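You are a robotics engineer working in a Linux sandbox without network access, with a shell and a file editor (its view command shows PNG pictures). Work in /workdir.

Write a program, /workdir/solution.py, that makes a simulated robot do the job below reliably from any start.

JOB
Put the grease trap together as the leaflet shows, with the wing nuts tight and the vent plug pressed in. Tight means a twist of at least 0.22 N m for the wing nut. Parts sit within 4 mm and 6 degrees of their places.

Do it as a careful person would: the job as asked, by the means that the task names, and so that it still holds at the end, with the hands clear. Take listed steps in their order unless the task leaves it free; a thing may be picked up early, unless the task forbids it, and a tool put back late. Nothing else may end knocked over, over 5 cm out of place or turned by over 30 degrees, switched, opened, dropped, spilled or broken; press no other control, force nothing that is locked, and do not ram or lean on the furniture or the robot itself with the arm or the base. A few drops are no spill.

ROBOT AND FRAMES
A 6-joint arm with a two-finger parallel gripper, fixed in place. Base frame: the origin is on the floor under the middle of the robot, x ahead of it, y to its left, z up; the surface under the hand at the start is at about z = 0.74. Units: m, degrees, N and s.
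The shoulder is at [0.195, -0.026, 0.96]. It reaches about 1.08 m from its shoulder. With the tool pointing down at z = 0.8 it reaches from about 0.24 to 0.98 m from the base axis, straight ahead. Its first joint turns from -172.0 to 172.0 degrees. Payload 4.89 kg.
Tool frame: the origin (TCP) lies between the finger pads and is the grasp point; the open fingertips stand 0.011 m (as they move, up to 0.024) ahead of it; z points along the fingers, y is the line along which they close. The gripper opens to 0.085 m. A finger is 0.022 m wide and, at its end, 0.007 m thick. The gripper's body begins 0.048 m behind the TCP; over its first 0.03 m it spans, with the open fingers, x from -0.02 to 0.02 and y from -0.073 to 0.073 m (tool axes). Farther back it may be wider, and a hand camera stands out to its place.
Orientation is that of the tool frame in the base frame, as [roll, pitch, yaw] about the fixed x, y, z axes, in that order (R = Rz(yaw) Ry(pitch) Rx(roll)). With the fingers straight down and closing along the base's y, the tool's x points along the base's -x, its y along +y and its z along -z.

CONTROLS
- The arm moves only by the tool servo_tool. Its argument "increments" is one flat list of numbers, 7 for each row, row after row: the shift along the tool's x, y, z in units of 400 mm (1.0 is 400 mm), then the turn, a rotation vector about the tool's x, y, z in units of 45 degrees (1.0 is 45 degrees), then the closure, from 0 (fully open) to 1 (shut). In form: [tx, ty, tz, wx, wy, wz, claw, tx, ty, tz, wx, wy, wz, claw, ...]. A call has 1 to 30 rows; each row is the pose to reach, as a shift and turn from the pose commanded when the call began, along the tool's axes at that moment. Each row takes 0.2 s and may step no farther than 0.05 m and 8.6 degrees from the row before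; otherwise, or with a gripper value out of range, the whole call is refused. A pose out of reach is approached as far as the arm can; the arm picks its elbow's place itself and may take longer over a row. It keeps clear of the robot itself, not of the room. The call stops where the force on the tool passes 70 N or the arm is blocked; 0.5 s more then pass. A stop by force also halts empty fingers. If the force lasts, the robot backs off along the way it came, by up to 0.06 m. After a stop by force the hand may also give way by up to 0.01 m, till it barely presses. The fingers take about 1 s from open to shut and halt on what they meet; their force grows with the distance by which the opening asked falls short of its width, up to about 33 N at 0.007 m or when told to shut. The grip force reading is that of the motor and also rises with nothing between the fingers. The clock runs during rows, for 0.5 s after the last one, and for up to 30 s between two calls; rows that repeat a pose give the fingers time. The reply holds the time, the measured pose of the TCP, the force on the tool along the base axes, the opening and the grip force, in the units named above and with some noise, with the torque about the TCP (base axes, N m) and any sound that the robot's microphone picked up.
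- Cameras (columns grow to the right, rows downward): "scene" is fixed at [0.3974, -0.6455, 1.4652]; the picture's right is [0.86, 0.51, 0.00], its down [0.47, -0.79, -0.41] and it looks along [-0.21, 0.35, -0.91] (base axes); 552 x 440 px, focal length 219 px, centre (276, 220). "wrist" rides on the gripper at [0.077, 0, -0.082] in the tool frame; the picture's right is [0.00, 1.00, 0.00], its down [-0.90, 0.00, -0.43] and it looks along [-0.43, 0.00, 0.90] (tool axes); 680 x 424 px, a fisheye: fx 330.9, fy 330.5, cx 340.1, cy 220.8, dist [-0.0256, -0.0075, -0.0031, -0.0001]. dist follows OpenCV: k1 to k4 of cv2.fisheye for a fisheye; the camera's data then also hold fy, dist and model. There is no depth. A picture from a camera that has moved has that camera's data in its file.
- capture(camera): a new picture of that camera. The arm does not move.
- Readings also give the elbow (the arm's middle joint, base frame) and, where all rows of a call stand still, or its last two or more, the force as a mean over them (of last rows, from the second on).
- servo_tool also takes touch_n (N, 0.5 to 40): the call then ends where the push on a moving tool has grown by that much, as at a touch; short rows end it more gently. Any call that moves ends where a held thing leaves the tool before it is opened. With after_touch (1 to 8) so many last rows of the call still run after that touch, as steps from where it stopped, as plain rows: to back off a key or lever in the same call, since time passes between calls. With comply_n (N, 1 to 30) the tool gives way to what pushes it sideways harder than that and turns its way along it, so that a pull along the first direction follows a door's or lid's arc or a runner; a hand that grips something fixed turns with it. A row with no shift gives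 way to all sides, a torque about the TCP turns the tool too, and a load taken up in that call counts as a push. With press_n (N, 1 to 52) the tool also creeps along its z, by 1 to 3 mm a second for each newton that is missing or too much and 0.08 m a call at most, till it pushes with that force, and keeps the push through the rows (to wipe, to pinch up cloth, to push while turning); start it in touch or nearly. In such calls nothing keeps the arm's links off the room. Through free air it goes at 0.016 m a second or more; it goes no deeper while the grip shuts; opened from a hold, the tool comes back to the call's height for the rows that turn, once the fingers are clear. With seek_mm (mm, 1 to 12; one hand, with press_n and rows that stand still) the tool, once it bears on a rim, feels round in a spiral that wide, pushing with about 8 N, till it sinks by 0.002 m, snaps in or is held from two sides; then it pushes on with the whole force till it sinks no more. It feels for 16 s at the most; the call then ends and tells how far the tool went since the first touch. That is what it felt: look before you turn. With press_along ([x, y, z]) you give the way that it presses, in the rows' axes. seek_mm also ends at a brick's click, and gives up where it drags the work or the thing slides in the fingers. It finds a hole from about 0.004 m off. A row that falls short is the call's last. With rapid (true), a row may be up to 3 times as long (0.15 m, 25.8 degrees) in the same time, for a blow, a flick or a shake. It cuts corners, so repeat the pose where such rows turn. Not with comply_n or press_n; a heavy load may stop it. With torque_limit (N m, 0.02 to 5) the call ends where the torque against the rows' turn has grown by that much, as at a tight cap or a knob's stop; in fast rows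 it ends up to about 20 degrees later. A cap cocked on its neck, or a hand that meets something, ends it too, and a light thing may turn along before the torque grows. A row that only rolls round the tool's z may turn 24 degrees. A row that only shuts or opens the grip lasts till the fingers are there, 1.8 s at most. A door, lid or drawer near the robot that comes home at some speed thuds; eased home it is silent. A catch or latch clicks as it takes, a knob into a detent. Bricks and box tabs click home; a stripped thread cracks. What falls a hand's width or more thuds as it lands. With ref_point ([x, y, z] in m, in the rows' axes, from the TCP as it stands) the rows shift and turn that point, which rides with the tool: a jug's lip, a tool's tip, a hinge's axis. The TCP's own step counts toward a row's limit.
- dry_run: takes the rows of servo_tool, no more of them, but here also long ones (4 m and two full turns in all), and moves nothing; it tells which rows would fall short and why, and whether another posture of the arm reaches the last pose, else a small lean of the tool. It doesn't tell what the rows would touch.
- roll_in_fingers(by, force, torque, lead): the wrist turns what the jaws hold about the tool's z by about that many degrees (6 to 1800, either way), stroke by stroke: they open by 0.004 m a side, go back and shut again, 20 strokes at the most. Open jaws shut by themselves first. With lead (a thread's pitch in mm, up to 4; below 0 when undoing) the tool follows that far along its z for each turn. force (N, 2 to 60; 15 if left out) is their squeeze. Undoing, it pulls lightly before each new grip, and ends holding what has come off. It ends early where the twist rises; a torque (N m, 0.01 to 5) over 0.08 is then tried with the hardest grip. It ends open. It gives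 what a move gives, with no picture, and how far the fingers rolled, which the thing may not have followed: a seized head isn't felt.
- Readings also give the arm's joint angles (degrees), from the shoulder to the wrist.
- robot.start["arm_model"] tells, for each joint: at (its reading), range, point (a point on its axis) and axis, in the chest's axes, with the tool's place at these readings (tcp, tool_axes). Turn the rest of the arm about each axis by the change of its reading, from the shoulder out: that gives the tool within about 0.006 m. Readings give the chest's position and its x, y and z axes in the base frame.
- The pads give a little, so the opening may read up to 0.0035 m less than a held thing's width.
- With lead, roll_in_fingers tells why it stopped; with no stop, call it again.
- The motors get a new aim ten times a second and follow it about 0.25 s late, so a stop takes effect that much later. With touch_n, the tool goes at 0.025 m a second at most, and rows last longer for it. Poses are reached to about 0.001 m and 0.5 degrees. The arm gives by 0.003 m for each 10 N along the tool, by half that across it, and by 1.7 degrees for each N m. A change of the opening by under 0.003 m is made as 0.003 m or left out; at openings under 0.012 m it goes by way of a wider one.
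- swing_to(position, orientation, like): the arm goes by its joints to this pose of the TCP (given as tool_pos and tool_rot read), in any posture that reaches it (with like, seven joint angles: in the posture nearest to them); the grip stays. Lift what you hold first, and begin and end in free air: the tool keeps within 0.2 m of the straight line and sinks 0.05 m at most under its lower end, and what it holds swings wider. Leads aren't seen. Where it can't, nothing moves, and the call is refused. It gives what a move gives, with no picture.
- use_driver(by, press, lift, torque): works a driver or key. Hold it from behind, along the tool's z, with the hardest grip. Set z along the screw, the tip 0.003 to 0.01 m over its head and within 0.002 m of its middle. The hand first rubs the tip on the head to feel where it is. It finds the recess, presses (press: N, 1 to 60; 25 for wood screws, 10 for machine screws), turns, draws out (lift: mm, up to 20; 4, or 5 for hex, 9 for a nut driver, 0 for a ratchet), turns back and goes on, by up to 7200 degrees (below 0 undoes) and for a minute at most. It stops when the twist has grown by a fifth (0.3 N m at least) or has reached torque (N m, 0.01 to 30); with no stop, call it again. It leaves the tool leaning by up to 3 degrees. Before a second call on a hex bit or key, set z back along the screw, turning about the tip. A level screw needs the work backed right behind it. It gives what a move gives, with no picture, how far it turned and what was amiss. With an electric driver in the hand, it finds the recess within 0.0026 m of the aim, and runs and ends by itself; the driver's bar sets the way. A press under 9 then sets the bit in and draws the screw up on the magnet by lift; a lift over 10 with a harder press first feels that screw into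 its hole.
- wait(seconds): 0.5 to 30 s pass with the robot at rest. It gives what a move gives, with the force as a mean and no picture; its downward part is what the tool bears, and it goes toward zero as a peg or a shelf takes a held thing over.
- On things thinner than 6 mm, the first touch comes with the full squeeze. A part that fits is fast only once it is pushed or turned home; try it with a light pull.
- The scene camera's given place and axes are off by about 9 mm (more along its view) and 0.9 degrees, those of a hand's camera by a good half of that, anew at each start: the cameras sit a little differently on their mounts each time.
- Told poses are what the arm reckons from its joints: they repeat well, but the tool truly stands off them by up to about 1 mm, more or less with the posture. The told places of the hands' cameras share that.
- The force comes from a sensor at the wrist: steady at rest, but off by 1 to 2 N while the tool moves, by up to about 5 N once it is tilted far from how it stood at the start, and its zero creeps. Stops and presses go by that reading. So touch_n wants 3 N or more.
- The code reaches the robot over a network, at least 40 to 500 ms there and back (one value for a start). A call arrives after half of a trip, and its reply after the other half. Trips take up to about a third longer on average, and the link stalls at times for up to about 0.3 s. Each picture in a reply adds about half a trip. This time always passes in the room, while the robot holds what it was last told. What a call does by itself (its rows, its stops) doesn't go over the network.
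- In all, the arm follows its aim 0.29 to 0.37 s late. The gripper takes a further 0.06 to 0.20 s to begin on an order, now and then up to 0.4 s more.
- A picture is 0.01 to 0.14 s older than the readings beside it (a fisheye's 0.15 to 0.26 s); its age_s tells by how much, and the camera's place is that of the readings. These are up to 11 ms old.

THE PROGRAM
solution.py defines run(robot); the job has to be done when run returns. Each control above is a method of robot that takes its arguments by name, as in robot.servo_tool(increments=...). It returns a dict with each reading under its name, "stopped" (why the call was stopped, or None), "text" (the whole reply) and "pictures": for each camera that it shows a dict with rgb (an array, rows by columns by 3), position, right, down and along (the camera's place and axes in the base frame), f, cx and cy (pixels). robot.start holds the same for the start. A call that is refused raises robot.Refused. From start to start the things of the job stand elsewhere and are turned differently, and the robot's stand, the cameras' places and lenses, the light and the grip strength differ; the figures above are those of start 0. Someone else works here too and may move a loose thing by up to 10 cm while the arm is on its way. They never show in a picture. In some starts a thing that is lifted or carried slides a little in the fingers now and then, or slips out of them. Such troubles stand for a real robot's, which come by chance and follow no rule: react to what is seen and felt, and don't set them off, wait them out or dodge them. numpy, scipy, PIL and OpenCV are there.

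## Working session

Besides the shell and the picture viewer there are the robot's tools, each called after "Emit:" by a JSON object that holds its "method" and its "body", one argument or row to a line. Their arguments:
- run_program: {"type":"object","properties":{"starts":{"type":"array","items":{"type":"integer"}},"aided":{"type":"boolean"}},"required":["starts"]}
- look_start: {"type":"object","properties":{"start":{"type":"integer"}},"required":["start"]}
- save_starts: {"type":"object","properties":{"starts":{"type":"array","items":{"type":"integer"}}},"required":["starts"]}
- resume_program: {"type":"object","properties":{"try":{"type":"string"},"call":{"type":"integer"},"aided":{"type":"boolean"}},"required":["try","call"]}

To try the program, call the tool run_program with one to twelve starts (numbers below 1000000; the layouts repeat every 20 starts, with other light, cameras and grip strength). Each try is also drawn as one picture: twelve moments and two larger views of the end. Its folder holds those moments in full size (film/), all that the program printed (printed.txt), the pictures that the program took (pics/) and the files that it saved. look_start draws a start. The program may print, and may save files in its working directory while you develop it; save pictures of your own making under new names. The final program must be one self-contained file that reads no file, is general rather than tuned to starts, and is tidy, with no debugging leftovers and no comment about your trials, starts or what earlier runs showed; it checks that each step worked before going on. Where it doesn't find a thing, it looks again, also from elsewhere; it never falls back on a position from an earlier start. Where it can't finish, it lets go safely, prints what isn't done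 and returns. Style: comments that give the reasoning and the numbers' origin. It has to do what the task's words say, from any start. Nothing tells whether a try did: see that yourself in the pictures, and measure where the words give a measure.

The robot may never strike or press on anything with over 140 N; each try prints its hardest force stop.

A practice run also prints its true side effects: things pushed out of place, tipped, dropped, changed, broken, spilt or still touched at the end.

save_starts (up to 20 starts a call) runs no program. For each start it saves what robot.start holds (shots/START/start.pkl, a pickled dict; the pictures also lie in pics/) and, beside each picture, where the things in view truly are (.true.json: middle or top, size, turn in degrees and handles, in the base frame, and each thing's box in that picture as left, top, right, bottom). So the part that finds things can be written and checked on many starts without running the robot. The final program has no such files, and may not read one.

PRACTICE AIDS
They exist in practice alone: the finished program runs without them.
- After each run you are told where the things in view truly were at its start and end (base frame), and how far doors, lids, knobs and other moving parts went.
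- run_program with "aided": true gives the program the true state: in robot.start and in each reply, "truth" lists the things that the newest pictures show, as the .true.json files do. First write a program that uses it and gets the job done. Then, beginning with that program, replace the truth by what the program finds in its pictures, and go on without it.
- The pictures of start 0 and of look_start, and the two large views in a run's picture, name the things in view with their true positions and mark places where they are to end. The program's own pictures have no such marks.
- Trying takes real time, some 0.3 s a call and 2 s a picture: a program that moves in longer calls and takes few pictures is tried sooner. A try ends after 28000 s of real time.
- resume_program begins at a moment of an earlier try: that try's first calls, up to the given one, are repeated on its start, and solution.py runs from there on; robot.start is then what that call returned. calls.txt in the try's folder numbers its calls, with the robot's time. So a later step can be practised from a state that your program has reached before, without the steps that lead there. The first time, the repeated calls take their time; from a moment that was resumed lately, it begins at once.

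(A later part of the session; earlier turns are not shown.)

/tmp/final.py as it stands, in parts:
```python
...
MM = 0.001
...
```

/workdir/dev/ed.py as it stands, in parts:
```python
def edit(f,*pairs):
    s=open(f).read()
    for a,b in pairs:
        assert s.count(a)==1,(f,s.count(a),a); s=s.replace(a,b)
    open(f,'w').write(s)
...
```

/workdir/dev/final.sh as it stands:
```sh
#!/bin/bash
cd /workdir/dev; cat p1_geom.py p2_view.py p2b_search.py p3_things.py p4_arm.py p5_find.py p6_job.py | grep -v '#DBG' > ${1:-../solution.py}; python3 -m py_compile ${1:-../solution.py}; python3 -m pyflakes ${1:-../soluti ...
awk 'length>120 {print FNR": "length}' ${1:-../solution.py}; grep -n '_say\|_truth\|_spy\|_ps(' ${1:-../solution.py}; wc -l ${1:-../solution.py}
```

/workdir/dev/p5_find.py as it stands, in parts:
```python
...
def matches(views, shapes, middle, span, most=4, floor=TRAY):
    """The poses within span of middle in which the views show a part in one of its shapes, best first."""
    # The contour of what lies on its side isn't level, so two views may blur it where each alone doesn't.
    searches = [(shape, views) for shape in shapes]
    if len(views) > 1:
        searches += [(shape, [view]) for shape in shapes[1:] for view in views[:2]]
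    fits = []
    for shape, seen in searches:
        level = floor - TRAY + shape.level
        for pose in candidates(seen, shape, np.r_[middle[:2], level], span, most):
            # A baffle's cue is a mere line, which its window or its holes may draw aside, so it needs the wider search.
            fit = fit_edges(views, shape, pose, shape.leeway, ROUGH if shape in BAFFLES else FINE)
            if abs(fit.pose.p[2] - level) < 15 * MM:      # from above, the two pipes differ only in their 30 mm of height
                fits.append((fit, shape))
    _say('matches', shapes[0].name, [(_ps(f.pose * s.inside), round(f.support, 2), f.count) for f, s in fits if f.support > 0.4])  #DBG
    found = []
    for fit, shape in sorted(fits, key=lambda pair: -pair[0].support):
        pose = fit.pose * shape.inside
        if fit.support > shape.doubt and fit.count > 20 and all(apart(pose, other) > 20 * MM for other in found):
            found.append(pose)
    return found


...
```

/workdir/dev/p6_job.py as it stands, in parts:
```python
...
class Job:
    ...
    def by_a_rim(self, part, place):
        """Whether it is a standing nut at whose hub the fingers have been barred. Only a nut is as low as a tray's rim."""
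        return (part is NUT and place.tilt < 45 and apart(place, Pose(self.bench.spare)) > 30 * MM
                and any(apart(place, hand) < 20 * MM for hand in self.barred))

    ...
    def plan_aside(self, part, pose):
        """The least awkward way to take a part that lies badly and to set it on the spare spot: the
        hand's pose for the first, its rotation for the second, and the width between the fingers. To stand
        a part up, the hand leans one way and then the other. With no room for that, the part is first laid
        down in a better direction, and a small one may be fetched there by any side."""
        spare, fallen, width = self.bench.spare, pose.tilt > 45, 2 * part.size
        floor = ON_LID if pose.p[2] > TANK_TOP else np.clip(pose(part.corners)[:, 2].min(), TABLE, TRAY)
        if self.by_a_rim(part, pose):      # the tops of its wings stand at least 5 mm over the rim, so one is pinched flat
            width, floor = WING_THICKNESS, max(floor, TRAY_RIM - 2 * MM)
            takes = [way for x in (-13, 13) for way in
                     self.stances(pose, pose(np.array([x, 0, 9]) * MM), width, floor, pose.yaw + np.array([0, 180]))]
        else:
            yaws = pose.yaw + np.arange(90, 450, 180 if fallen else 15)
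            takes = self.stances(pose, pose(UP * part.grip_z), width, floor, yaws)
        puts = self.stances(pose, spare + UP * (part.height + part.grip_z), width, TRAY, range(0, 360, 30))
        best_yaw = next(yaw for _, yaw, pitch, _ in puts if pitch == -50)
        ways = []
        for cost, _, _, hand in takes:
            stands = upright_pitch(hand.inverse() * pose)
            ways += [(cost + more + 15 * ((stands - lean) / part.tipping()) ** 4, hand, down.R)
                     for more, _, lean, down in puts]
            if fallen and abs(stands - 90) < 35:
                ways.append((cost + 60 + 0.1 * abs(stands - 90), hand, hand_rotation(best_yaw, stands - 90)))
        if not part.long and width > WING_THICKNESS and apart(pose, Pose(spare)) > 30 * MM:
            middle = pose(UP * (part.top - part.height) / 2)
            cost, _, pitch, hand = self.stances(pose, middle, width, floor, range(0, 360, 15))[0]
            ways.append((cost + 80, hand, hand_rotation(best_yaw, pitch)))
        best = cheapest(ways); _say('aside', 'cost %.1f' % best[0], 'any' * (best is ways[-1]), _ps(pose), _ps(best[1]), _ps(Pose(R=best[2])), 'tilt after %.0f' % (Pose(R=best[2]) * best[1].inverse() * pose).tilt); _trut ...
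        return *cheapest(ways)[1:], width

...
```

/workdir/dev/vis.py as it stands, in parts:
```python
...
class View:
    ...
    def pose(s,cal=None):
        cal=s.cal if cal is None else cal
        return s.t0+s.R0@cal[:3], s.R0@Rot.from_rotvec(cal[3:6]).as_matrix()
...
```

```bash
cd /workdir/dev; sed -n 270,520p p6_job.py; cat dbg.py
```

```text
            return baffle_in_hand(view, part, guess)
        view = view.behind(finger_boxes(part.width + 4 * MM))      # the camera sees into the gap between the pads

        def fit_from(down, swing):
            pose = view.tool * guess * Pose([0, 0, -down], turn(y=swing))
            return fit_edges([view], Held(part), pose, (0, 0.5, 4, 0, 3 * part.long, 0), (6, 4, 3, 2))

        # The fit at the moment of gripping tells how well the model can match.
        fit = fit_from(0, 0)
        self.match = self.match or fit.support
        if fit.support < 0.8 * self.match:
            swings = (0, 4, -4, 8, -8) if part.long else (0,)
            slides = product(np.arange(0, part.top - part.grip_z + 7 * MM, 5 * MM), swings)
            other = best_of(fit_from(*slide) for slide in slides)
            fit = other if other.support > fit.support + 0.15 else fit
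        _say('  in hand', round(fit.support, 2), fit.count)  #DBG
        return view.tool.inverse() * fit.pose if fit.support > 0.6 * self.match else guess

    def tank_shows(self, view, overview):
        return self.bench.follow_tank(view.behind(view.screens + [self.held(self.part.corners)]), overview)

    def carry(self, goal, clearance=0.0):
        """Takes the held part to over the goal."""
        hand = goal * self.held.inverse()
        hand = hand.raised(CARRY + clearance - goal(self.part.corners)[:, 2].min())
        self.arm.travel(hand, hand.p[2] - clearance)

    def line_up(self, seat):
        """Carries the part to over its seat, with a fresh look at both the tank and the part in the hand."""
        arm, bench, part = self.arm, self.bench, self.part
        for _ in range(TRIES):
            tank = bench.tank
            if part is LID:      # it hides what is under it, so the look is taken from beside the tank
                side = tank.R[:, 1] * np.sign(tank.R[:, 1] @ (SHOULDER - tank.p))
                self.carry((tank * seat).shifted(0.19 * side), 0.05)
            else:
                self.carry(tank * seat)
            view = arm.look()
            _was = self.held  #DBG
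            self.held = self.in_hand(view, self.held * self.bias.inverse()) * self.bias
            _say('slide', _ps(_was.inverse() * self.held)); _truth(part, view.tool * self.held)  #DBG
            if not self.tank_shows(view, False):
                arm.travel(bench.from_above(), CLEAR)
                if not self.tank_shows(arm.look(), True):
                    continue
            if apart(tank, bench.tank) < 3 * MM:
                return self.carry(bench.tank * seat)
        raise Trouble("the tank couldn't be made out")

    def put(self, seat):
        """Lowers the held part into its seat and lets go."""
        arm, part, gripped = self.arm, self.part, self.held
        self.line_up(seat)
        self.check_hold()
        slide = gripped.inverse() * self.held
        if part in BAFFLES and (abs(slide.p[2]) > 10 * MM or slide.tilt > 1):      # half of its hold is gone by then
            raise Trouble(f"the {part.name} has slid in the fingers")
        target = self.bench.tank * seat
        goal = target * self.held.inverse()
        entry = goal.raised(part.rim + 4 * MM - seat.p[2] + part.height)
        on_rim = arm.lower(entry.p[2], 0.02)
        # A baffle has 1.5 mm of play between the walls. Pushing on one that is caught at an end would
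        # swing it in the fingers, so it is lifted and tried a little farther along instead.
        for nudge in [] if on_rim else [0, 2, -2, 4, -4] if part in BAFFLES else [0]:
            self.check_hold()
            arm.move(arm.aim.at_height(entry.p[2]))
            arm.settle(entry.shifted(nudge * MM * target.R[:, 0]), self.held([0, 0, -part.height]))
            arm.lower(goal.p[2] - part.slack - 2 * MM)
            on_rim = arm.pose.p[2] > entry.p[2] - 12 * MM
            _say('down', nudge, _ps(target.inverse() * arm.pose * self.held))  #DBG
            if not on_rim:
                break
        self.check_hold()
        if arm.pose.p[2] > goal.p[2] + part.slack and not (on_rim and part in BAFFLES):
            arm.press(part.push, seek_mm=5)
            _say('sought', _ps(target.inverse() * arm.pose * self.held))  #DBG
        # The plug's push is more than the pads hold, so they end anywhere along it; feel() has the last word.
        deepest = 20 * MM if part is PLUG else part.slack
        if not self.holding(part) or not -deepest < arm.pose.p[2] - goal.p[2] < part.slack:
            raise Trouble(f"the {part.name} didn't go into its place")
        arm.grip(part.opening)
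        self.part = None

    def feel(self, part, seat):
        """Sets the fingertips on the part's top and pushes it home; returns how far it stands proud."""
        arm, opening = self.arm, max(0.0, part.width - 9 * MM)
        top = (self.bench.tank * seat).raised(part.top + finger_reach(opening)) * Pose(R=FINGERS_DOWN)
        above = top.at_height(max(top.p[2] + 15 * MM, arm.aim.p[2]))
        arm.travel(above, above.p[2], opening)
        arm.lower(top.p[2] - 6 * MM, 2 * MM)
        if 1.5 * MM < arm.pose.p[2] - top.p[2] < 25 * MM:      # any higher, it hasn't entered its seat
            arm.press(part.push)
        proud = arm.pose.p[2] - top.p[2]
        _say('feel', part.name, '%.1f' % (proud * 1000))  #DBG
        return proud

    def check_seat(self, part, seat):
        proud = self.feel(part, seat)
        if abs(proud) > 2.5 * MM:
            raise Astray(f"the {part.name} isn't seated", (self.bench.tank * seat).raised(proud) if proud > 0 else None)

    def check_lid(self, seat):
        """Checks the lid by sight. From now on it hides the gasket, and the tank is followed by it."""
        bench = self.bench
        for across in 90, 0, 45:
            view = bench.look_at(bench.tank.p, 0.24, bench.outward(bench.tank.yaw + across), -15)
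            fit = fit_edges([view], LID, bench.tank * seat, (3, 3, 0, 0, 0, 1), ROUGH)
            lid = facing([view], fit.pose, VENT)
            _say('lid', _ps(bench.tank.inverse() * fit.pose), round(fit.support, 2), fit.count)  #DBG
            if lid and abs(wrap(lid.yaw - bench.tank.yaw)) > 90:
                raise Astray("the lid's vent is at the wrong end", lid)
            if lid:
                bench.landmark = LID, bench.tank.inverse() * lid
                return
        raise Trouble("the lid couldn't be made out on the tank")

    def start_nut(self, seat):
        """Gives the nut that rests on its stud the first turn, under a light push so that the thread catches."""
        arm, hand = self.arm, self.bench.tank * seat * NUT.grasp()      # a new grip, upright and on the stud's axis
        arm.settle(hand.at_height(max(hand.p[2], arm.aim.p[2])))
        arm.lower(hand.p[2])
        arm.grip(0)
        if not self.holding(NUT):
            raise Astray("the wing nut isn't on its stud", None)
        arm.press(4, 5)
        self.turned = WRIST_RANGE - 3 - wrist_angle(arm.aim)
        arm.send(rolled(arm.aim, self.turned), press_n=4, torque_limit=0.15)
        arm.grip(WINGS)

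    def screw_down(self, seat):
        """Runs the nut down to the lid, half a turn a stroke. The rows of a stroke only roll, since
        torque_limit watches the axis of their first turn, however slight that is."""
        arm = self.arm
        hand = self.bench.tank * seat * NUT.grasp()
        whole = 360 * THREAD / PITCH
        arm.move(Pose(hand.p, hand_rotation(hand_yaw(arm.aim.R))).at_height(arm.aim.p[2]))
        while self.turned < 1.5 * whole:
            # The hand yields to the stud's sideways push, by 2/3 of the arm's give of 0.15 mm a newton.
            top = arm.aim.shifted(0.1 * MM * arm.force).at_height(hand.p[2] - THREAD * min(1, self.turned / whole))
            back = [arm.aim, top] + rolled(top, -180 * (wrist_angle(top) > 180 - WRIST_RANGE))
            sweep = WRIST_RANGE - 3 - wrist_angle(back[-1])
            forth = rolled(back[-1], sweep, PITCH * sweep / 360)
            claws = [1 - WINGS / FULL_OPENING] * (len(back) + 1) + [1] * (len(forth) + 3)
            bound = arm.send(back + back[-1:] * 2 + forth + forth[-1:] * 2, claws, torque_limit=0.12)
            self.turned += wrist_angle(arm.pose) - wrist_angle(back[-1])
            if bound:
                _say('bound', round(self.turned), bound)  #DBG
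                arm.grip(WINGS)
                if self.turned > 0.7 * whole:      # sooner than that, it can't be the lid
                    return
                break
            if not self.holding(NUT):
                raise Astray("the wing nut came off its stud", None)
        arm.grip(WINGS)
        raise Trouble("the wing nut doesn't run down its thread")

    def tighten(self):
        """Turns in small steps till the twist, read at rest, is enough. It rises by up to 0.025 N m a degree."""
        arm = self.arm
        if wrist_angle(arm.aim) > 20:
            arm.run(rolled(arm.aim, -180))
        idle = arm.twist
        arm.grip(0)
        while (twist := abs(arm.twist - idle)) < TIGHT:
            if wrist_angle(arm.aim) > WRIST_RANGE - 10:
                raise Trouble("the wing nut doesn't get tight")
            rows = rolled(arm.aim, np.clip((TIGHT - twist) / 0.025, 2, 8), rate=6)
            arm.run(rows + rows[-1:] * 2)
        _say('tight %.3f idle %.3f' % (twist, idle))  #DBG
        arm.grip(WINGS)

    def recover(self, seat):
        """After a trouble: straight up, with open fingers unless they hold their part. Says whether
        the part was lost right over its seat; else it is looked for where it fell."""
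        arm, part = self.arm, self.part
        landed = False
        if part and not self.holding(part):
            pose = arm.pose * self.held
            landed = apart(pose, self.bench.tank * seat) < 10 * MM
            self.bench.places[part].insert(0, upright([*pose.p[:2], part.level], pose.yaw))
            self.part = None
            arm.grip(part.opening)
        elif not part and arm.claw == 1 and arm.opening > 1.5 * MM:
            arm.grip(min(FULL_OPENING, arm.opening + 15 * MM))
        arm.send(arm.path([arm.aim.at_height(max(arm.aim.p[2], CLEAR))], 0.01))
        return landed

    def install(self, part, seat):
        """One step of the leaflet. After a trouble it is taken up again from where the part then is."""
        placed, stuck, last = False, None, None
        for _ in range(TRIES):
            try:
                if not placed:
                    again = self.part or stuck
                    if not self.part:
                        pose, grasp, turned_seat = self.hover(part, stuck, seat) if stuck else self.approach(part, seat)
                        stuck = None
                        self.take(part, pose, grasp)
                    if again and part in BAFFLES:
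                        self.regrip(grasp)
                    self.put(turned_seat)
                    placed = True
                if part is NUT:
                    if not self.turned:
                        self.start_nut(turned_seat)
                    self.screw_down(turned_seat)
                    self.tighten()
                else:
                    self.check_seat(part, turned_seat)
                if part is LID:
                    self.check_lid(seat)
                self.bench.fitted.append((part, seat))
                self.bench.forget(part, self.bench.tank * seat)
                return
            except Missing:
                raise
            except Trouble as trouble:
                _say('TROUBLE', trouble)  #DBG
                last = trouble
                if isinstance(trouble, Astray):
                    placed, stuck = False, trouble.pose
                placed |= self.recover(seat)
        raise last

    def finish(self):
        """Puts back what is still in the hand and leaves the hand open, well over the bench."""
        arm = self.arm
        if self.part:
            self.carry(self.origin)
            arm.lower((self.origin * self.held.inverse()).p[2] - 6 * MM)
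            arm.grip(self.part.opening)
        arm.travel(arm.aim.at_height(max(arm.aim.p[2], 1.02)), 1.02, FULL_OPENING)


def run(robot):
    job = Job(robot)
    try:
        job.bench.survey()
        for part, seat in STEPS:
            job.install(part, seat)
        print("The grease trap is put together.")
    except (Trouble, robot.Refused) as trouble:
        left = ", ".join(part.name for part, _ in STEPS[len(job.bench.fitted):])
        print(f"Stopped, as {trouble}. Not done: {left}.")
    try:
        job.finish()
    except (Trouble, robot.Refused) as trouble:
        print(f"The hand isn't clear, as {trouble}.")
    job.arm.look(); _say('END', [(t['name'], t['centre'], t['foot_top_z'], t['yaw'], t['tilt']) for t in _spy.truth or []])  #DBG


import pickle as _pickle, time as _time
class _Spy:
    def __init__(s, robot):
        s.r = robot; s.start = robot.start; s.Refused = robot.Refused; s.n = 0; s.f = open('log.pkl', 'wb'); s.t = open('calls.log', 'w')
        _pickle.dump(('start', {}, robot.start), s.f); s.truth = robot.start.get('truth'); s.t0 = _time.time()
    def __getattr__(s, name):
        def call(**kw):
            try: d = getattr(s.r, name)(**kw)
            except s.Refused as e:
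                s.t.write(f'REFUSED {name} {kw} {e}\n'); s.t.flush(); raise
            s.n += 1
            if d.get('truth'): s.truth = d['truth']
            _pickle.dump((name, kw, d), s.f); s.f.flush()
            opts = {k: (v if k != 'press_along' else '') for k, v in kw.items() if k != 'increments'}
            skip = ('clock', 'tool_pos', 'tool_rot', 'ft_force', 'moment', 'gripper_width', 'gripper_force', 'joint angles', 'elbow', 'chest', 'joints allow', 'taken', 'mean force')
            extra = [l.replace('the force on the tool changed by as much as was asked; the commanded pose now lies on the row\'s line, as far along as the tool got', 'TOUCH') for l in d['text'].split('\n') if not l.startswith(skip)]
            if 'tool_pos' in d:
                s.t.write(f"{s.n} t{d['clock']} r{len(kw.get('increments', []))//7} {opts or ''} p{d['tool_pos']} {d['tool_rot']} F{d.get('mean force', d['ft_force'])} M{d['moment'][2]} w{d['gripper_width']} g{d['gripper_force']} j{d['joint angles'][-1]} {' | '.join(extra)}\n")
            else: s.t.write(f"{s.n} {name} {opts['camera'] if name == 'capture' else ''} real{_time.time() - s.t0:.0f} {' | '.join(extra)}\n")
            s.t.flush()
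            return d
        return call
def _say(*a):
    _spy.t.write('# ' + ' '.join(str(x) for x in a).replace('np.float64', '').replace('np.float32', '') + '\n'); _spy.t.flush()
def _ps(P): return '[%.1f %.1f %.1f | %.2f %.2f %.2f]' % (*(P.p * 1000), *Rotation.from_matrix(P.R).as_euler('xyz', degrees=True))
def _truth(part, pose):
    ts = [t for t in _spy.truth or [] if part.name in t['name']]
    if ts:
        c = pose([0, 0, (part.top - part.height) / 2])
        t = min(ts, key=lambda t: np.linalg.norm(t['centre'] - c))
        _say('   truth-est', ((t['centre'] - c) @ pose.R * 1000).round(0), 'yaw %.0f' % wrap(t['yaw'] - pose.yaw, 90) if part.period else '', 'tilt', t['tilt'], 'est tilt %.0f' % pose.tilt)
_run = run
def run(robot):
    global _spy
    _spy = _Spy(robot)
    _run(_spy)
```

```bash
cd /workdir/dev; cat > e.py <<'EOF'
from ed import edit
edit('p5_find.py',
("""            # A baffle's cue is a mere line, which its window or its holes may draw aside, so it needs the wider search.
""","""            # A baffle's cue is a mere line, which its window or holes may draw aside, so it needs the wider search.
"""),
("""            if abs(fit.pose.p[2] - level) < 15 * MM:      # from above, the two pipes differ only in their 30 mm of height
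""","""            if abs(fit.pose.p[2] - level) < 15 * MM:      # from above, the pipes differ only by 30 mm of height
"""))
edit('p6_job.py',
('''        """Whether it is a standing nut at whose hub the fingers have been barred. Only a nut is as low as a tray's rim."""
''','''        """Whether it is a standing nut at whose hub the fingers were barred. Only a nut is as low as a tray's rim."""
'''),
("""        if self.by_a_rim(part, pose):      # the tops of its wings stand at least 5 mm over the rim, so one is pinched flat
""","""        if self.by_a_rim(part, pose):      # its wings stand at least 5 mm over the rim, so one is pinched flat
"""))
EOF
python3 e.py; ./final.sh /tmp/final.py; ./build.sh; cat t41.py; cat t40.py
```

```text
1582 /tmp/final.py
import sys,pickle,time,numpy as np,cv2
sys.path.insert(0,'/workdir'); sys.path.insert(0,'/workdir/dev')
import solution as S
from solution import *
from show import mosaic
from multiprocessing import Pool
cases=pickle.load(open('fell.pkl','rb'))
def mk(c,p,r): return View(p,c['mount'],Pose(r['tool_pos'],turn(*r['tool_rot'])),r['gripper_width'])
def painted(view, paint):
    value = view.balanced().max(2)
    return (view.channel(paint) > 0.3 * value + 4)
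def patch(view, paint):
    count, labels, stats, _ = cv2.connectedComponentsWithStats(painted(view,paint).astype(np.uint8))
    if count<2: return np.zeros((0,2))
    return np.argwhere(labels == 1 + stats[1:, 4].argmax())[:, ::-1]
def plate_fit(views, part, near):
    a = np.radians(np.arange(0, 360, 15)); D = np.array([np.cos(a), np.sin(a)])
    spans = np.concatenate([(patch(v, part.paint) @ D).max(0) for v in views])
    middle = Pose(UP * part.height / 2)
    def placed(x): return Pose(x[:3]*0.05, spin(x[3:])) * middle
    def misses(x):
        c = placed(x)(part.corners)
        over = np.concatenate([(v.project(c) @ D).max(0) for v in views]) - spans
        return np.where(over < 0, over, np.sqrt(1 + 2*np.abs(over)) - 1)
    starts=[np.r_[near/0.05, spin_of(turn(z=yaw) @ turn(x=lean) @ turn(y=sw))] for yaw in (0,45,90,135) for lean in (-50,0,50) for sw in (0,45,90,135)]
    fits=sorted((least_squares(misses, x, max_nfev=25) for x in starts), key=lambda f:f.cost)
    return placed(fits[0].x), [round(f.cost) for f in fits[:12]]
def one(i):
    c=cases[i]; part={'y':YELLOW,'g':GREEN,'b':BLUE}[c['t']['name'][0]]
    views=[mk(c,*v) for v in c['views']]; t=time.time()
    pose,costs=plate_fit(views,part,np.array(c['t']['centre'])+[0.015,-0.01,0.02])
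    z=pose(part.corners)[:,2]
    g=np.stack(np.meshgrid(np.arange(-60,60,.5),[0],np.arange(10,-110,-.5),indexing='ij'),-1)[:,0].transpose(1,0,2)*MM
    w=np.array([abs(unit(v.camera.p-pose.p)@pose.R[:,1]) for v in views]); v=views[w.argmax()]
    im=cv2.remap(v.picture['rgb'],v.project(pose(g)).astype(np.float32),None,cv2.INTER_LINEAR)[:,:,::-1].copy()
    cv2.rectangle(im,(13,20),(227,210),(0,0,255),1); cv2.putText(im,str(i),(5,15),0,0.6,(0,255,255),2)
    return f"{i} err {((pose([0,0,-0.0475])-c['t']['centre'])*1e3).round()} z {(np.array([z.min(),z.max()])-c['t']['foot_top_z']).round(3)*1e3} tilt {pose.tilt:.0f} vs {c['t']['tilt']} {costs[:8]} {time.time()-t:.1f}s",im
if __name__=='__main__':
    with Pool(2) as p: res=p.map(one,[i for i,c in enumerate(cases) if c['views'] and c['t']['name'][0]!='s'])
    for r,_ in res: print(r)
    cv2.imwrite('/workdir/v/a.png',mosaic([im for _,im in res],7))
import sys,glob,re,numpy as np,cv2,os
sys.path.insert(0,'/workdir'); sys.path.insert(0,'/workdir/dev')
import solution as S
from lg import readlog, logview
from show import mosaic
import pickle
cases=[]
for d in sorted(glob.glob('/workdir/runs/020*')):
    log=readlog(d); n=0; L=open(d+'/calls.log').read().split('\n')
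    l=[l for l in L if l.startswith('# tank [')][0]; mount=np.array(eval('['+l.split('[')[2])); 
    for l in L:
        if l[:1].isdigit(): n=int(l.split()[0])
        if l.startswith('# DROP'): u=l.split(' [')[0].split()[-1]
        if l.startswith('# FELL'):
            t=eval(l[7:l.index('} [')+1]); 
            caps=[k for k in range(n+1,len(log)) if log[k][0]=='capture'][:4] if t['tilt']>3 else []
            tank=[x for x in log[0][2]['truth']+log[2][2]['truth'] if 'tank' in x['name']][0]
            print(len(cases),d[-3:],t['name'][:8],u,'z',t['centre'][2],'tilt',t['tilt'],'ft',t['foot_top_z'])
            cases.append(dict(run=d,t=t,mount=mount,tank=tank,first=(log[n][2]['pictures']['wrist']),views=[(log[k][2]['pictures']['wrist'],{a:log[k-1][2][a] for a in ('tool_pos','tool_rot','gripper_width')}) for k in caps],firstr={a:log[n-1][2][a] for a in ('tool_pos','tool_rot','gripper_width')}))
pickle.dump(cases,open('fell.pkl','wb'))
ims=[]
for i,c in enumerate(cases):
    if c['views']:
        p,r=c['views'][1]; im=cv2.resize(p['rgb'][90:330,220:460,::-1],(240,240)).copy(); cv2.putText(im,str(i),(5,20),0,0.7,(0,255,255),2); ims.append(im)
cv2.imwrite('/workdir/v/a.png',mosaic(ims,6))
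```

Emit:
{"method": "run_program", "body": {
  "starts": [101,110,102,104,103,107,108,109,111,113,114,119]
}}

```text
start 101: the program ran to its end; ended at 1253 s after 420 calls; force stops 0; side effects: none; picture: runs/021_start101/film.png
truly, at the start (base frame, m): grease trap tank middle [0.389, -0.623, 0.806], turned 133.0 degrees; blue baffle middle [0.229, -0.854, 0.791], turned -38.0 degrees; yellow baffle middle [0.135, -0.781, 0.791], turned -38.0 degrees; green baffle middle [0.182, -0.818, 0.791], turned -38.0 degrees; strainer basket middle [0.083, -0.709, 0.789], turned -128.0 degrees; skimming cup middle [0.018, -0.792, 0.776], turned -128.0 degrees; inlet pipe middle [0.144, -0.94, 0.771], turned -128.0 degrees; outlet pipe middle [0.077, -0.888, 0.786], turned -128.0 degrees; trap lid middle [0.683, -0.343, 0.771], turned 164.0 degrees; wing nut middle [0.36, -0.448, 0.751], turned -37.0 degrees; wing nut middle [0.461, -0.419, 0.754], turned -136.0 degrees; wing nut middle [0.503, -0.462, 0.754], turned -136.0 degrees; wing nut middle [0.544, -0.506, 0.754], turned -136.0 degrees; vent plug middle [0.585, -0.549, 0.758], turned -137.0 degrees
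truly, at the end (base frame, m): grease trap tank middle [0.389, -0.623, 0.806], turned 133.0 degrees; trap lid middle [0.39, -0.623, 0.871], turned 133.0 degrees; wing nut middle [0.449, -0.756, 0.867], turned -26.0 degrees; wing nut middle [0.329, -0.489, 0.867], turned -24.0 degrees; wing nut middle [0.519, -0.69, 0.867], turned -20.0 degrees; wing nut middle [0.259, -0.555, 0.867], turned -27.0 degrees; vent plug middle [0.332, -0.561, 0.867], turned -124.0 degrees; grease trap parts tray middle [0.561, -0.407, 0.748], turned -136.0 degrees; grease trap leaflet middle [0.607, -0.808, 0.873], turned -136.0 degrees; grease trap parts tray middle [0.111, -0.82, 0.752], turned -128.0 degrees
The grease trap is put together.

start 110: the program ran to its end; ended at 1243 s after 425 calls; force stops 0; side effects: none; picture: runs/021_start110/film.png
truly, at the start (base frame, m): grease trap tank middle [0.557, 0.006, 0.806], turned 9.0 degrees; blue baffle middle [0.668, -0.231, 0.791], turned 8.0 degrees; yellow baffle middle [0.549, -0.247, 0.791], turned 8.0 degrees; green baffle middle [0.608, -0.239, 0.791], turned 8.0 degrees; strainer basket middle [0.461, -0.234, 0.789], turned -82.0 degrees; skimming cup middle [0.475, -0.338, 0.776], turned -82.0 degrees; inlet pipe middle [0.669, -0.352, 0.771], turned -82.0 degrees; outlet pipe middle [0.585, -0.364, 0.786], turned -82.0 degrees; trap lid middle [0.565, 0.389, 0.771], turned -9.0 degrees; wing nut middle [0.484, 0.188, 0.754], turned -160.0 degrees; wing nut middle [0.555, 0.235, 0.754], turned -89.0 degrees; wing nut middle [0.615, 0.236, 0.754], turned -89.0 degrees; wing nut middle [0.675, 0.237, 0.754], turned -89.0 degrees; vent plug middle [0.735, 0.239, 0.758], turned -89.0 degrees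; grease trap parts tray middle [0.56, -0.291, 0.752], turned -82.0 degrees
truly, at the end (base frame, m): grease trap tank middle [0.557, 0.006, 0.806], turned 8.0 degrees; trap lid middle [0.558, 0.006, 0.871], turned 9.0 degrees; wing nut middle [0.413, 0.033, 0.867], turned -152.0 degrees; wing nut middle [0.427, -0.062, 0.867], turned -145.0 degrees; wing nut middle [0.686, 0.073, 0.867], turned -150.0 degrees; wing nut middle [0.7, -0.022, 0.867], turned -152.0 degrees; vent plug middle [0.642, 0.019, 0.867], turned -95.0 degrees; grease trap leaflet middle [0.897, -0.055, 0.873], turned -94.0 degrees; grease trap parts tray middle [0.613, 0.318, 0.748], turned -89.0 degrees; grease trap parts tray middle [0.562, -0.291, 0.752], turned -82.0 degrees
The grease trap is put together.

start 102: the program ran to its end; ended at 1186 s after 418 calls; force stops 0; side effects: none; picture: runs/021_start102/film.png
truly, at the start (base frame, m): grease trap tank middle [0.528, 0.494, 0.806], turned 51.0 degrees; blue baffle middle [0.842, 0.399, 0.791], turned 47.0 degrees; yellow baffle middle [0.76, 0.311, 0.791], turned 47.0 degrees; green baffle middle [0.801, 0.355, 0.791], turned 47.0 degrees; strainer basket middle [0.684, 0.266, 0.789], turned -43.0 degrees; skimming cup middle [0.761, 0.194, 0.776], turned -43.0 degrees; inlet pipe middle [0.919, 0.307, 0.771], turned -43.0 degrees; outlet pipe middle [0.862, 0.244, 0.786], turned -43.0 degrees; trap lid middle [0.316, 0.838, 0.771], turned -156.0 degrees; wing nut middle [0.359, 0.507, 0.751], turned 83.0 degrees; wing nut middle [0.368, 0.621, 0.754], turned -45.0 degrees; wing nut middle [0.411, 0.663, 0.754], turned -45.0 degrees; wing nut middle [0.453, 0.706, 0.754], turned -45.0 degrees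; vent plug middle [0.495, 0.748, 0.758], turned -45.0 degrees; grease trap parts tray middle [0.354, 0.72, 0.748], turned -45.0 degrees
truly, at the end (base frame, m): grease trap tank middle [0.528, 0.494, 0.806], turned 51.0 degrees; trap lid middle [0.528, 0.493, 0.871], turned 51.0 degrees; wing nut middle [0.403, 0.417, 0.867], turned -104.0 degrees; wing nut middle [0.578, 0.631, 0.867], turned -75.0 degrees; wing nut middle [0.478, 0.357, 0.867], turned -99.0 degrees; wing nut middle [0.652, 0.571, 0.867], turned -108.0 degrees; vent plug middle [0.582, 0.56, 0.867], turned -39.0 degrees; grease trap leaflet middle [0.847, 0.661, 0.873], turned -43.0 degrees; grease trap parts tray middle [0.354, 0.72, 0.748], turned -45.0 degrees; grease trap parts tray middle [0.797, 0.284, 0.752], turned -43.0 degrees
The grease trap is put together.

start 104: the program ran to its end; ended at 1170 s after 423 calls; force stops 0; side effects: none; picture: runs/021_start104/film.png
truly, at the start (base frame, m): grease trap tank middle [0.586, -0.274, 0.806], turned -5.0 degrees; blue baffle middle [0.719, -0.481, 0.791], turned 23.0 degrees; yellow baffle middle [0.608, -0.528, 0.791], turned 23.0 degrees; green baffle middle [0.663, -0.504, 0.791], turned 23.0 degrees; strainer basket middle [0.52, -0.538, 0.789], turned -67.0 degrees; skimming cup middle [0.561, -0.634, 0.776], turned -67.0 degrees; inlet pipe middle [0.752, -0.597, 0.771], turned -67.0 degrees; outlet pipe middle [0.673, -0.63, 0.786], turned -67.0 degrees; trap lid middle [0.569, 0.139, 0.771], turned 32.0 degrees; wing nut middle [0.524, -0.072, 0.754], turned -149.0 degrees; wing nut middle [0.589, -0.013, 0.754], turned -69.0 degrees; wing nut middle [0.645, 0.008, 0.754], turned -69.0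 degrees; wing nut middle [0.701, 0.03, 0.754], turned -69.0 degrees; vent plug middle [0.757, 0.051, 0.758], turned -69.0 degrees
truly, at the end (base frame, m): grease trap tank middle [0.587, -0.273, 0.806], turned -5.0 degrees; trap lid middle [0.586, -0.272, 0.871], turned -5.0 degrees; wing nut middle [0.454, -0.212, 0.867], turned 9.0 degrees; wing nut middle [0.72, -0.334, 0.867], turned 13.0 degrees; wing nut middle [0.445, -0.308, 0.867], turned -9.0 degrees; wing nut middle [0.729, -0.238, 0.867], turned 14.0 degrees; vent plug middle [0.67, -0.28, 0.867], turned -74.0 degrees; grease trap leaflet middle [0.958, -0.239, 0.873], turned -93.0 degrees; grease trap parts tray middle [0.633, -0.566, 0.752], turned -67.0 degrees
The grease trap is put together.

start 103: the program ran to its end; ended at 1238 s after 434 calls; force stops 0; side effects: none; picture: runs/021_start103/film.png
truly, at the start (base frame, m): grease trap tank middle [0.696, 0.004, 0.806], turned -87.0 degrees; blue baffle middle [0.84, -0.265, 0.791], turned 0.0 degrees; yellow baffle middle [0.72, -0.265, 0.791], turned 0.0 degrees; green baffle middle [0.78, -0.265, 0.791], turned 0.0 degrees; strainer basket middle [0.635, -0.24, 0.789], turned -90.0 degrees; skimming cup middle [0.635, -0.345, 0.776], turned -90.0 degrees; inlet pipe middle [0.825, -0.385, 0.771], turned -90.0 degrees; outlet pipe middle [0.74, -0.385, 0.786], turned -90.0 degrees; trap lid middle [0.593, 0.388, 0.77], turned 171.0 degrees; wing nut middle [0.581, 0.252, 0.754], turned -90.0 degrees; wing nut middle [0.641, 0.252, 0.754], turned -90.0 degrees; wing nut middle [0.701, 0.252, 0.754], turned -90.0 degrees; wing nut middle [0.761, 0.252, 0.754], turned -90.0 degrees; vent plug middle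 [0.821, 0.252, 0.758], turned -90.0 degrees; grease trap parts tray middle [0.701, 0.332, 0.748], turned -90.0 degrees
truly, at the end (base frame, m): grease trap tank middle [0.696, 0.004, 0.806], turned -87.0 degrees; trap lid middle [0.696, 0.005, 0.871], turned -88.0 degrees; wing nut middle [0.654, -0.136, 0.867], turned -156.0 degrees; wing nut middle [0.738, 0.144, 0.867], turned 53.0 degrees; wing nut middle [0.642, 0.139, 0.867], turned 59.0 degrees; wing nut middle [0.75, -0.132, 0.867], turned 23.0 degrees; vent plug middle [0.699, -0.08, 0.867], turned 170.0 degrees; grease trap parts tray middle [0.725, -0.31, 0.752], turned -90.0 degrees; grease trap leaflet middle [1.017, -0.046, 0.873], turned -93.0 degrees
The grease trap is put together.

start 107: the program ran to its end; ended at 1093 s after 393 calls; force stops 0; side effects: none; picture: runs/021_start107/film.png
truly, at the start (base frame, m): grease trap tank middle [0.656, -0.209, 0.806], turned -26.0 degrees; blue baffle middle [0.795, -0.472, 0.791], turned 11.0 degrees; yellow baffle middle [0.678, -0.495, 0.791], turned 11.0 degrees; green baffle middle [0.737, -0.484, 0.791], turned 11.0 degrees; strainer basket middle [0.59, -0.487, 0.789], turned -79.0 degrees; skimming cup middle [0.61, -0.59, 0.776], turned -79.0 degrees; inlet pipe middle [0.804, -0.592, 0.771], turned -79.0 degrees; outlet pipe middle [0.721, -0.609, 0.786], turned -79.0 degrees; trap lid middle [0.785, 0.187, 0.771], turned 19.0 degrees; wing nut middle [0.465, 0.012, 0.751], turned 29.0 degrees; wing nut middle [0.665, 0.03, 0.754], turned -90.0 degrees; wing nut middle [0.725, 0.03, 0.754], turned -90.0 degrees; vent plug middle [0.845, 0.03, 0.758], turned -90.0 degrees
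truly, at the end (base frame, m): grease trap tank middle [0.656, -0.208, 0.806], turned -26.0 degrees; trap lid middle [0.657, -0.209, 0.871], turned -26.0 degrees; wing nut middle [0.552, -0.105, 0.867], turned 23.0 degrees; wing nut middle [0.759, -0.312, 0.867], turned 27.0 degrees; wing nut middle [0.51, -0.192, 0.867], turned 28.0 degrees; wing nut middle [0.801, -0.225, 0.867], turned 11.0 degrees; vent plug middle [0.734, -0.245, 0.867], turned -101.0 degrees; grease trap leaflet middle [1.022, -0.172, 0.873], turned -91.0 degrees; grease trap parts tray middle [0.695, -0.538, 0.752], turned -79.0 degrees
The grease trap is put together.

start 108: the program ran to its end; ended at 1098 s after 410 calls; force stops 0; side effects: none; picture: runs/021_start108/film.png
truly, at the start (base frame, m): grease trap tank middle [0.638, -0.103, 0.806], turned -38.0 degrees; blue baffle middle [0.817, -0.405, 0.791], turned -4.0 degrees; yellow baffle middle [0.698, -0.396, 0.791], turned -4.0 degrees; green baffle middle [0.758, -0.4, 0.791], turned -4.0 degrees; strainer basket middle [0.615, -0.364, 0.789], turned -94.0 degrees; skimming cup middle [0.607, -0.469, 0.776], turned -94.0 degrees; inlet pipe middle [0.793, -0.523, 0.771], turned -94.0 degrees; outlet pipe middle [0.708, -0.517, 0.786], turned -94.0 degrees; trap lid middle [0.814, 0.304, 0.771], turned -5.0 degrees; wing nut middle [0.5, 0.159, 0.751], turned -143.0 degrees; vent plug middle [0.845, 0.13, 0.758], turned -90.0 degrees
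truly, at the end (base frame, m): grease trap tank middle [0.637, -0.103, 0.806], turned -38.0 degrees; trap lid middle [0.635, -0.104, 0.871], turned -38.0 degrees; wing nut middle [0.559, 0.02, 0.867], turned -143.0 degrees; wing nut middle [0.775, -0.152, 0.867], turned 11.0 degrees; wing nut middle [0.499, -0.055, 0.867], turned 15.0 degrees; wing nut middle [0.716, -0.227, 0.867], turned -169.0 degrees; vent plug middle [0.702, -0.156, 0.867], turned -115.0 degrees; grease trap leaflet middle [1.003, -0.112, 0.873], turned -88.0 degrees; grease trap parts tray middle [0.699, -0.441, 0.752], turned -94.0 degrees
The grease trap is put together.

start 109: the program ran to its end; ended at 1300 s after 441 calls; force stops 0; side effects: none; picture: runs/021_start109/film.png
truly, at the start (base frame, m): grease trap tank middle [0.542, 0.472, 0.806], turned -111.0 degrees; blue baffle middle [0.799, 0.364, 0.791], turned 41.0 degrees; yellow baffle middle [0.709, 0.285, 0.791], turned 41.0 degrees; green baffle middle [0.754, 0.324, 0.791], turned 41.0 degrees; strainer basket middle [0.628, 0.248, 0.789], turned -49.0 degrees; skimming cup middle [0.697, 0.169, 0.776], turned -49.0 degrees; inlet pipe middle [0.867, 0.264, 0.771], turned -49.0 degrees; outlet pipe middle [0.803, 0.208, 0.786], turned -49.0 degrees; trap lid middle [0.338, 0.863, 0.771], turned 6.0 degrees; wing nut middle [0.293, 0.485, 0.751], turned 178.0 degrees; wing nut middle [0.378, 0.633, 0.754], turned -45.0 degrees; wing nut middle [0.421, 0.675, 0.754], turned -45.0 degrees; wing nut middle [0.463, 0.718, 0.754], turned -45.0 degrees; vent plug middle [0.505, 0.76, 0.758], turned -45.0 degrees
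truly, at the end (base frame, m): grease trap tank middle [0.542, 0.472, 0.806], turned -111.0 degrees; trap lid middle [0.542, 0.474, 0.871], turned -111.0 degrees; wing nut middle [0.637, 0.583, 0.867], turned -88.0 degrees; wing nut middle [0.536, 0.326, 0.867], turned -116.0 degrees; wing nut middle [0.547, 0.618, 0.867], turned 95.0 degrees; wing nut middle [0.447, 0.361, 0.867], turned 94.0 degrees; vent plug middle [0.511, 0.394, 0.867], turned -21.0 degrees; grease trap parts tray middle [0.742, 0.254, 0.752], turned -49.0 degrees; grease trap leaflet middle [0.82, 0.644, 0.873], turned -55.0 degrees
The grease trap is put together.

start 111: the program ran to its end; ended at 1230 s after 429 calls; force stops 0; side effects: none; picture: runs/021_start111/film.png
truly, at the start (base frame, m): grease trap tank middle [0.436, 0.476, 0.806], turned 58.0 degrees; blue baffle middle [0.716, 0.341, 0.791], turned 53.0 degrees; yellow baffle middle [0.643, 0.245, 0.791], turned 53.0 degrees; green baffle middle [0.679, 0.293, 0.791], turned 53.0 degrees; strainer basket middle [0.572, 0.193, 0.789], turned -37.0 degrees; skimming cup middle [0.655, 0.129, 0.776], turned -37.0 degrees; inlet pipe middle [0.802, 0.256, 0.771], turned -37.0 degrees; outlet pipe middle [0.751, 0.188, 0.786], turned -37.0 degrees; trap lid middle [0.134, 0.753, 0.771], turned 46.0 degrees; wing nut middle [0.189, 0.385, 0.751], turned 73.0 degrees; wing nut middle [0.272, 0.598, 0.754], turned -45.0 degrees; wing nut middle [0.315, 0.64, 0.754], turned -45.0 degrees; wing nut middle [0.357, 0.682, 0.754], turned -45.0 degrees; vent plug middle [0.399, 0.725, 0.758], turned -45.0 degrees; grease trap parts tray middle [0.258, 0.696, 0.748], turned -45.0 degrees
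truly, at the end (base frame, m): grease trap tank middle [0.436, 0.475, 0.806], turned 58.0 degrees; trap lid middle [0.437, 0.475, 0.871], turned 58.0 degrees; wing nut middle [0.321, 0.385, 0.867], turned 81.0 degrees; wing nut middle [0.47, 0.618, 0.867], turned -65.0 degrees; wing nut middle [0.402, 0.333, 0.867], turned -91.0 degrees; wing nut middle [0.551, 0.566, 0.867], turned -102.0 degrees; vent plug middle [0.482, 0.547, 0.867], turned -46.0 degrees; grease trap leaflet middle [0.705, 0.651, 0.873], turned -44.0 degrees; grease trap parts tray middle [0.258, 0.696, 0.748], turned -45.0 degrees
The grease trap is put together.

start 113: the program ran to its end; ended at 44 s after 18 calls; force stops 0; side effects: none; picture: runs/021_start113/film.png
truly, at the start (base frame, m): grease trap tank middle [0.623, -0.427, 0.806], turned -48.0 degrees; blue baffle middle [0.496, -0.659, 0.791], turned -26.0 degrees; yellow baffle middle [0.388, -0.607, 0.791], turned -26.0 degrees; green baffle middle [0.442, -0.633, 0.791], turned -26.0 degrees; strainer basket middle [0.322, -0.548, 0.789], turned -116.0 degrees; skimming cup middle [0.277, -0.643, 0.776], turned -116.0 degrees; inlet pipe middle [0.431, -0.761, 0.771], turned -116.0 degrees; outlet pipe middle [0.355, -0.724, 0.786], turned -116.0 degrees; trap lid middle [0.897, -0.116, 0.771], turned -23.0 degrees; vent plug middle [0.902, -0.336, 0.758], turned -130.0 degrees; grease trap parts tray middle [0.373, -0.65, 0.752], turned -116.0 degrees
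truly, at the end (base frame, m): grease trap tank middle [0.623, -0.427, 0.806], turned -48.0 degrees; blue baffle middle [0.496, -0.659, 0.791], turned -26.0 degrees; yellow baffle middle [0.388, -0.607, 0.791], turned -26.0 degrees; green baffle middle [0.442, -0.633, 0.791], turned -26.0 degrees; strainer basket middle [0.322, -0.548, 0.789], turned -116.0 degrees; skimming cup middle [0.277, -0.643, 0.776], turned -116.0 degrees; inlet pipe middle [0.431, -0.761, 0.771], turned -116.0 degrees; outlet pipe middle [0.355, -0.724, 0.786], turned -116.0 degrees; trap lid middle [0.897, -0.116, 0.771], turned -23.0 degrees; vent plug middle [0.902, -0.336, 0.758], turned -130.0 degrees
Stopped, as the tank wasn't found. Not done: yellow baffle, green baffle, blue baffle, strainer basket, skimming cup, outlet pipe, inlet pipe, lid, wing nut, wing nut, wing nut, wing nut, vent plug.

start 114: the program ran to its end; ended at 1171 s after 402 calls; force stops 0; side effects: none; picture: runs/021_start114/film.png
truly, at the start (base frame, m): grease trap tank middle [0.556, -0.512, 0.806], turned -68.0 degrees; blue baffle middle [0.447, -0.776, 0.791], turned -41.0 degrees; yellow baffle middle [0.356, -0.698, 0.791], turned -41.0 degrees; green baffle middle [0.401, -0.737, 0.791], turned -41.0 degrees; strainer basket middle [0.307, -0.624, 0.789], turned -131.0 degrees; skimming cup middle [0.239, -0.703, 0.776], turned -131.0 degrees; inlet pipe middle [0.357, -0.857, 0.771], turned -131.0 degrees; outlet pipe middle [0.293, -0.802, 0.786], turned -131.0 degrees; trap lid middle [0.915, -0.23, 0.771], turned -134.0 degrees; wing nut middle [0.484, -0.219, 0.751], turned 45.0 degrees; wing nut middle [0.704, -0.308, 0.754], turned -135.0 degrees; wing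 nut middle [0.746, -0.35, 0.754], turned -135.0 degrees; wing nut middle [0.788, -0.393, 0.754], turned -135.0 degrees; vent plug middle [0.831, -0.435, 0.758], turned -135.0 degrees
truly, at the end (base frame, m): grease trap tank middle [0.557, -0.513, 0.806], turned -68.0 degrees; trap lid middle [0.554, -0.512, 0.871], turned -68.0 degrees; wing nut middle [0.55, -0.367, 0.867], turned -18.0 degrees; wing nut middle [0.563, -0.659, 0.867], turned 160.0 degrees; wing nut middle [0.653, -0.623, 0.867], turned 165.0 degrees; wing nut middle [0.461, -0.402, 0.867], turned 171.0 degrees; vent plug middle [0.586, -0.591, 0.867], turned -159.0 degrees; grease trap leaflet middle [0.833, -0.659, 0.873], turned -135.0 degrees; grease trap parts tray middle [0.33, -0.736, 0.752], turned -131.0 degrees
The grease trap is put together.

start 119: the program ran to its end; ended at 1230 s after 410 calls; force stops 0; side effects: none; picture: runs/021_start119/film.png
truly, at the start (base frame, m): grease trap tank middle [0.723, 0.06, 0.806], turned 174.0 degrees; blue baffle middle [0.811, -0.249, 0.791], turned -4.0 degrees; yellow baffle middle [0.691, -0.241, 0.791], turned -4.0 degrees; green baffle middle [0.751, -0.245, 0.791], turned -4.0 degrees; strainer basket middle [0.608, -0.211, 0.789], turned -94.0 degrees; skimming cup middle [0.601, -0.316, 0.776], turned -94.0 degrees; inlet pipe middle [0.788, -0.368, 0.771], turned -94.0 degrees; outlet pipe middle [0.703, -0.363, 0.786], turned -94.0 degrees; trap lid middle [0.692, 0.412, 0.771], turned 161.0 degrees; wing nut middle [0.496, 0.093, 0.751], turned 8.0 degrees; wing nut middle [0.625, 0.239, 0.754], turned -92.0 degrees; wing nut middle [0.685, 0.236, 0.754], turned -92.0 degrees; wing nut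 middle [0.745, 0.234, 0.754], turned -92.0 degrees; vent plug middle [0.805, 0.233, 0.758], turned -92.0 degrees; grease trap parts tray middle [0.693, -0.287, 0.752], turned -94.0 degrees
truly, at the end (base frame, m): grease trap tank middle [0.723, 0.06, 0.806], turned 174.0 degrees; trap lid middle [0.724, 0.059, 0.871], turned 174.0 degrees; wing nut middle [0.59, 0.121, 0.867], turned 44.0 degrees; wing nut middle [0.856, -0.002, 0.867], turned 45.0 degrees; wing nut middle [0.865, 0.094, 0.867], turned 50.0 degrees; wing nut middle [0.581, 0.025, 0.867], turned 50.0 degrees; vent plug middle [0.64, 0.068, 0.867], turned -97.0 degrees; grease trap parts tray middle [0.688, 0.316, 0.748], turned -92.0 degrees; grease trap leaflet middle [0.995, -0.015, 0.873], turned -90.0 degrees
The grease trap is put together.
```

```bash
cd /workdir/dev; cat ../runs/021_start113/calls.log | cut -c1-220; grep -n "TROUBLE\|# aside" ../runs/021_*/calls.log | cut -c1-200; python3 lg.py 021_start113 3 0.8 0 2 4 5 2>&1 | tail -3; cat lg.py
```

```text
# tank? ('[608.6 -424.7 850.9 | 0.00 0.00 131.76]', (0.83), 196)
1 t7.4 r20  p[0.1616, -0.6056, 1.1498] [179.9, 10.0, 86.9] F[0.24, -0.19, -0.3] M-0.02 w0.0853 g0.1 j0.0 
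2 capture scene real18 
3 capture wrist real20 
# tank? ('[608.7 -424.7 850.9 | 0.00 0.00 131.78]', (0.83), 196)
4 t14.3 r17  p[0.1613, -0.6064, 1.1498] [180.0, 10.1, 6.9] F[-0.27, 0.36, -0.42] M-0.01 w0.0853 g0.0 j83.9 
5 capture scene real39 
6 capture wrist real43 
# tank? ('[609.5 -424.3 849.2 | 0.00 0.00 131.76]', (0.83), 196)
7 t21.5 r16  p[0.1613, -0.6059, 1.15] [-179.9, 10.0, -69.1] F[0.02, -0.04, -0.42] M0.0 w0.0853 g0.0 j157.8 
8 capture scene real60 
9 capture wrist real65 
# tank? ('[609.5 -424.3 849.2 | 0.00 0.00 131.76]', (0.83), 196)
10 t30.9 r30  p[0.1614, -0.6057, 1.1502] [-179.9, 9.9, 156.6] F[0.4, -0.1, 0.4] M-0.01 w0.0853 g0.1 j-73.3 
11 t32.9 r6  p[0.1613, -0.6062, 1.15] [-179.9, 9.9, 168.2] F[0.39, 0.18, -0.08] M0.01 w0.0853 g0.1 j-85.2 
12 capture scene real79 
13 capture wrist real81 
# tank? ('[608.5 -424.8 851.2 | 0.00 0.00 131.76]', (0.83), 196)
14 t39.5 r15  p[0.1614, -0.6061, 1.15] [-179.8, 9.9, -117.3] F[-0.01, 0.07, -0.02] M0.0 w0.0853 g0.0 j-157.6 
15 capture scene real93 
16 capture wrist real96 
# tank? ('[609.5 -424.3 849.2 | 0.00 0.00 131.76]', (0.83), 196)
17 t44.0 r5  p[0.1614, -0.6061, 1.15] [-179.8, 9.9, -117.3] F[-0.06, 0.11, -0.02] M0.01 w0.0853 g0.1 j-157.6 
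18 capture wrist real104 
# END []
../runs/021_start101/calls.log:483:# aside cost 6.7  [360.6 -446.7 752.4 | 0.00 0.00 142.98] [363.6 -439.3 767.5 | 180.00 30.00 67.98] [0.0 0.0 0.0 | 180.00 20.00 90.00] tilt after 10
../runs/021_start102/calls.log:474:# TROUBLE the fingers met something on the way down to the wing nut
../runs/021_start102/calls.log:484:# aside cost 8.6  [359.6 506.3 751.5 | 0.00 0.00 83.42] [361.1 519.2 781.2 | 180.00 0.00 83.42] [0.0 0.0 0.0 | 180.00 0.00 180.00] tilt after 0
../runs/021_start103/calls.log:89:# TROUBLE the green baffle has slid in the fingers
../runs/021_start103/calls.log:521:# TROUBLE the arm was stopped: stopped in row 7: the held thing left the tool; the commanded pose is now the measured one
../runs/021_start104/calls.log:479:# TROUBLE the fingers met something on the way down to the wing nut
../runs/021_start104/calls.log:489:# aside cost 4.0  [525.2 -71.7 755.1 | 0.00 0.00 31.51] [514.1 -78.5 781.5 | 180.00 0.00 31.51] [0.0 0.0 0.0 | 180.00 0.00 120.00] tilt after 0
../runs/021_start108/calls.log:268:# TROUBLE the arm was stopped: stopped in row 7: the held thing left the tool; the commanded pose is now the measured one
../runs/021_start109/calls.log:511:# TROUBLE the arm was stopped: stopped in row 7: the held thing left the tool; the commanded pose is now the measured one
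../runs/021_start109/calls.log:521:# aside cost 20.0  [287.9 479.5 746.1 | 95.14 -0.12 174.59] [288.4 484.9 765.9 | 180.00 20.00 84.59] [0.0 0.0 0.0 | -180.00 -60.00 90.00] tilt after 15
../runs/021_start110/calls.log:484:# TROUBLE the wing nut sits badly between the fingers
../runs/021_start110/calls.log:494:# aside cost 3.9  [484.0 190.1 756.7 | 0.00 0.00 18.87] [501.9 196.2 783.5 | -180.00 -20.00 -161.13] [0.0 0.0 0.0 | 180.00 -10.00 120.00] tilt after 10
../runs/021_start111/calls.log:77:# TROUBLE the green baffle has slid in the fingers
../runs/021_start111/calls.log:428:# TROUBLE the arm was stopped: stopped in row 5: the held thing left the tool; the commanded pose is now the measured one
../runs/021_start111/calls.log:438:# aside cost 10.9  [365.3 687.6 750.6 | 84.08 -0.22 -34.77] [363.7 685.4 767.9 | -180.00 10.00 -124.77] [0.0 0.0 0.0 | -180.00 -60.00 90.00] tilt after 14
../runs/021_start119/calls.log:48:# TROUBLE the yellow baffle has slid in the fingers
    im=list(log[n][2]['pictures'].values())[-1]['rgb'][:,:,::-1].copy(); im=cv2.resize(im,None,fx=sc,fy=sc,interpolation=cv2.INTER_CUBIC if sc>1 else cv2.INTER_AREA)
       ~~~~~~~~~~~~~~~~~~~~~~~~~~~~~~~~~~~~^^^^
IndexError: list index out of range
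import pickle,glob,sys
sys.path.insert(0,'/workdir'); sys.path.insert(0,'/workdir/dev')
def readlog(run):
    d=sorted(glob.glob(f"/workdir/runs/{run}*"))[0] if not str(run).startswith('/') else run
    out=[]
    with open(d+'/log.pkl','rb') as f:
        while True:
            try: out.append(pickle.load(f))
            except EOFError: return out
def logview(S,log,n,mount):
    k=n
    while 'tool_pos' not in log[k][2]: k-=1
    r=log[k][2]
    return S.View(log[n][2]['pictures']['wrist'],mount,S.Pose(r['tool_pos'],S.turn(*r['tool_rot'])),r['gripper_width'])
if __name__=='__main__':
    import cv2
    from show import mosaic
    log=readlog(sys.argv[1]); cols=int(sys.argv[2]); sc=float(sys.argv[3]); ims=[]
    for n in map(int,sys.argv[4:]):
        im=list(log[n][2]['pictures'].values())[-1]['rgb'][:,:,::-1].copy(); im=cv2.resize(im,None,fx=sc,fy=sc,interpolation=cv2.INTER_CUBIC if sc>1 else cv2.INTER_AREA)
        cv2.putText(im,str(n),(5,20),0,0.7,(0,255,255),2); ims.append(im)
    cv2.imwrite('/workdir/v/a.png',mosaic(ims,cols))
```

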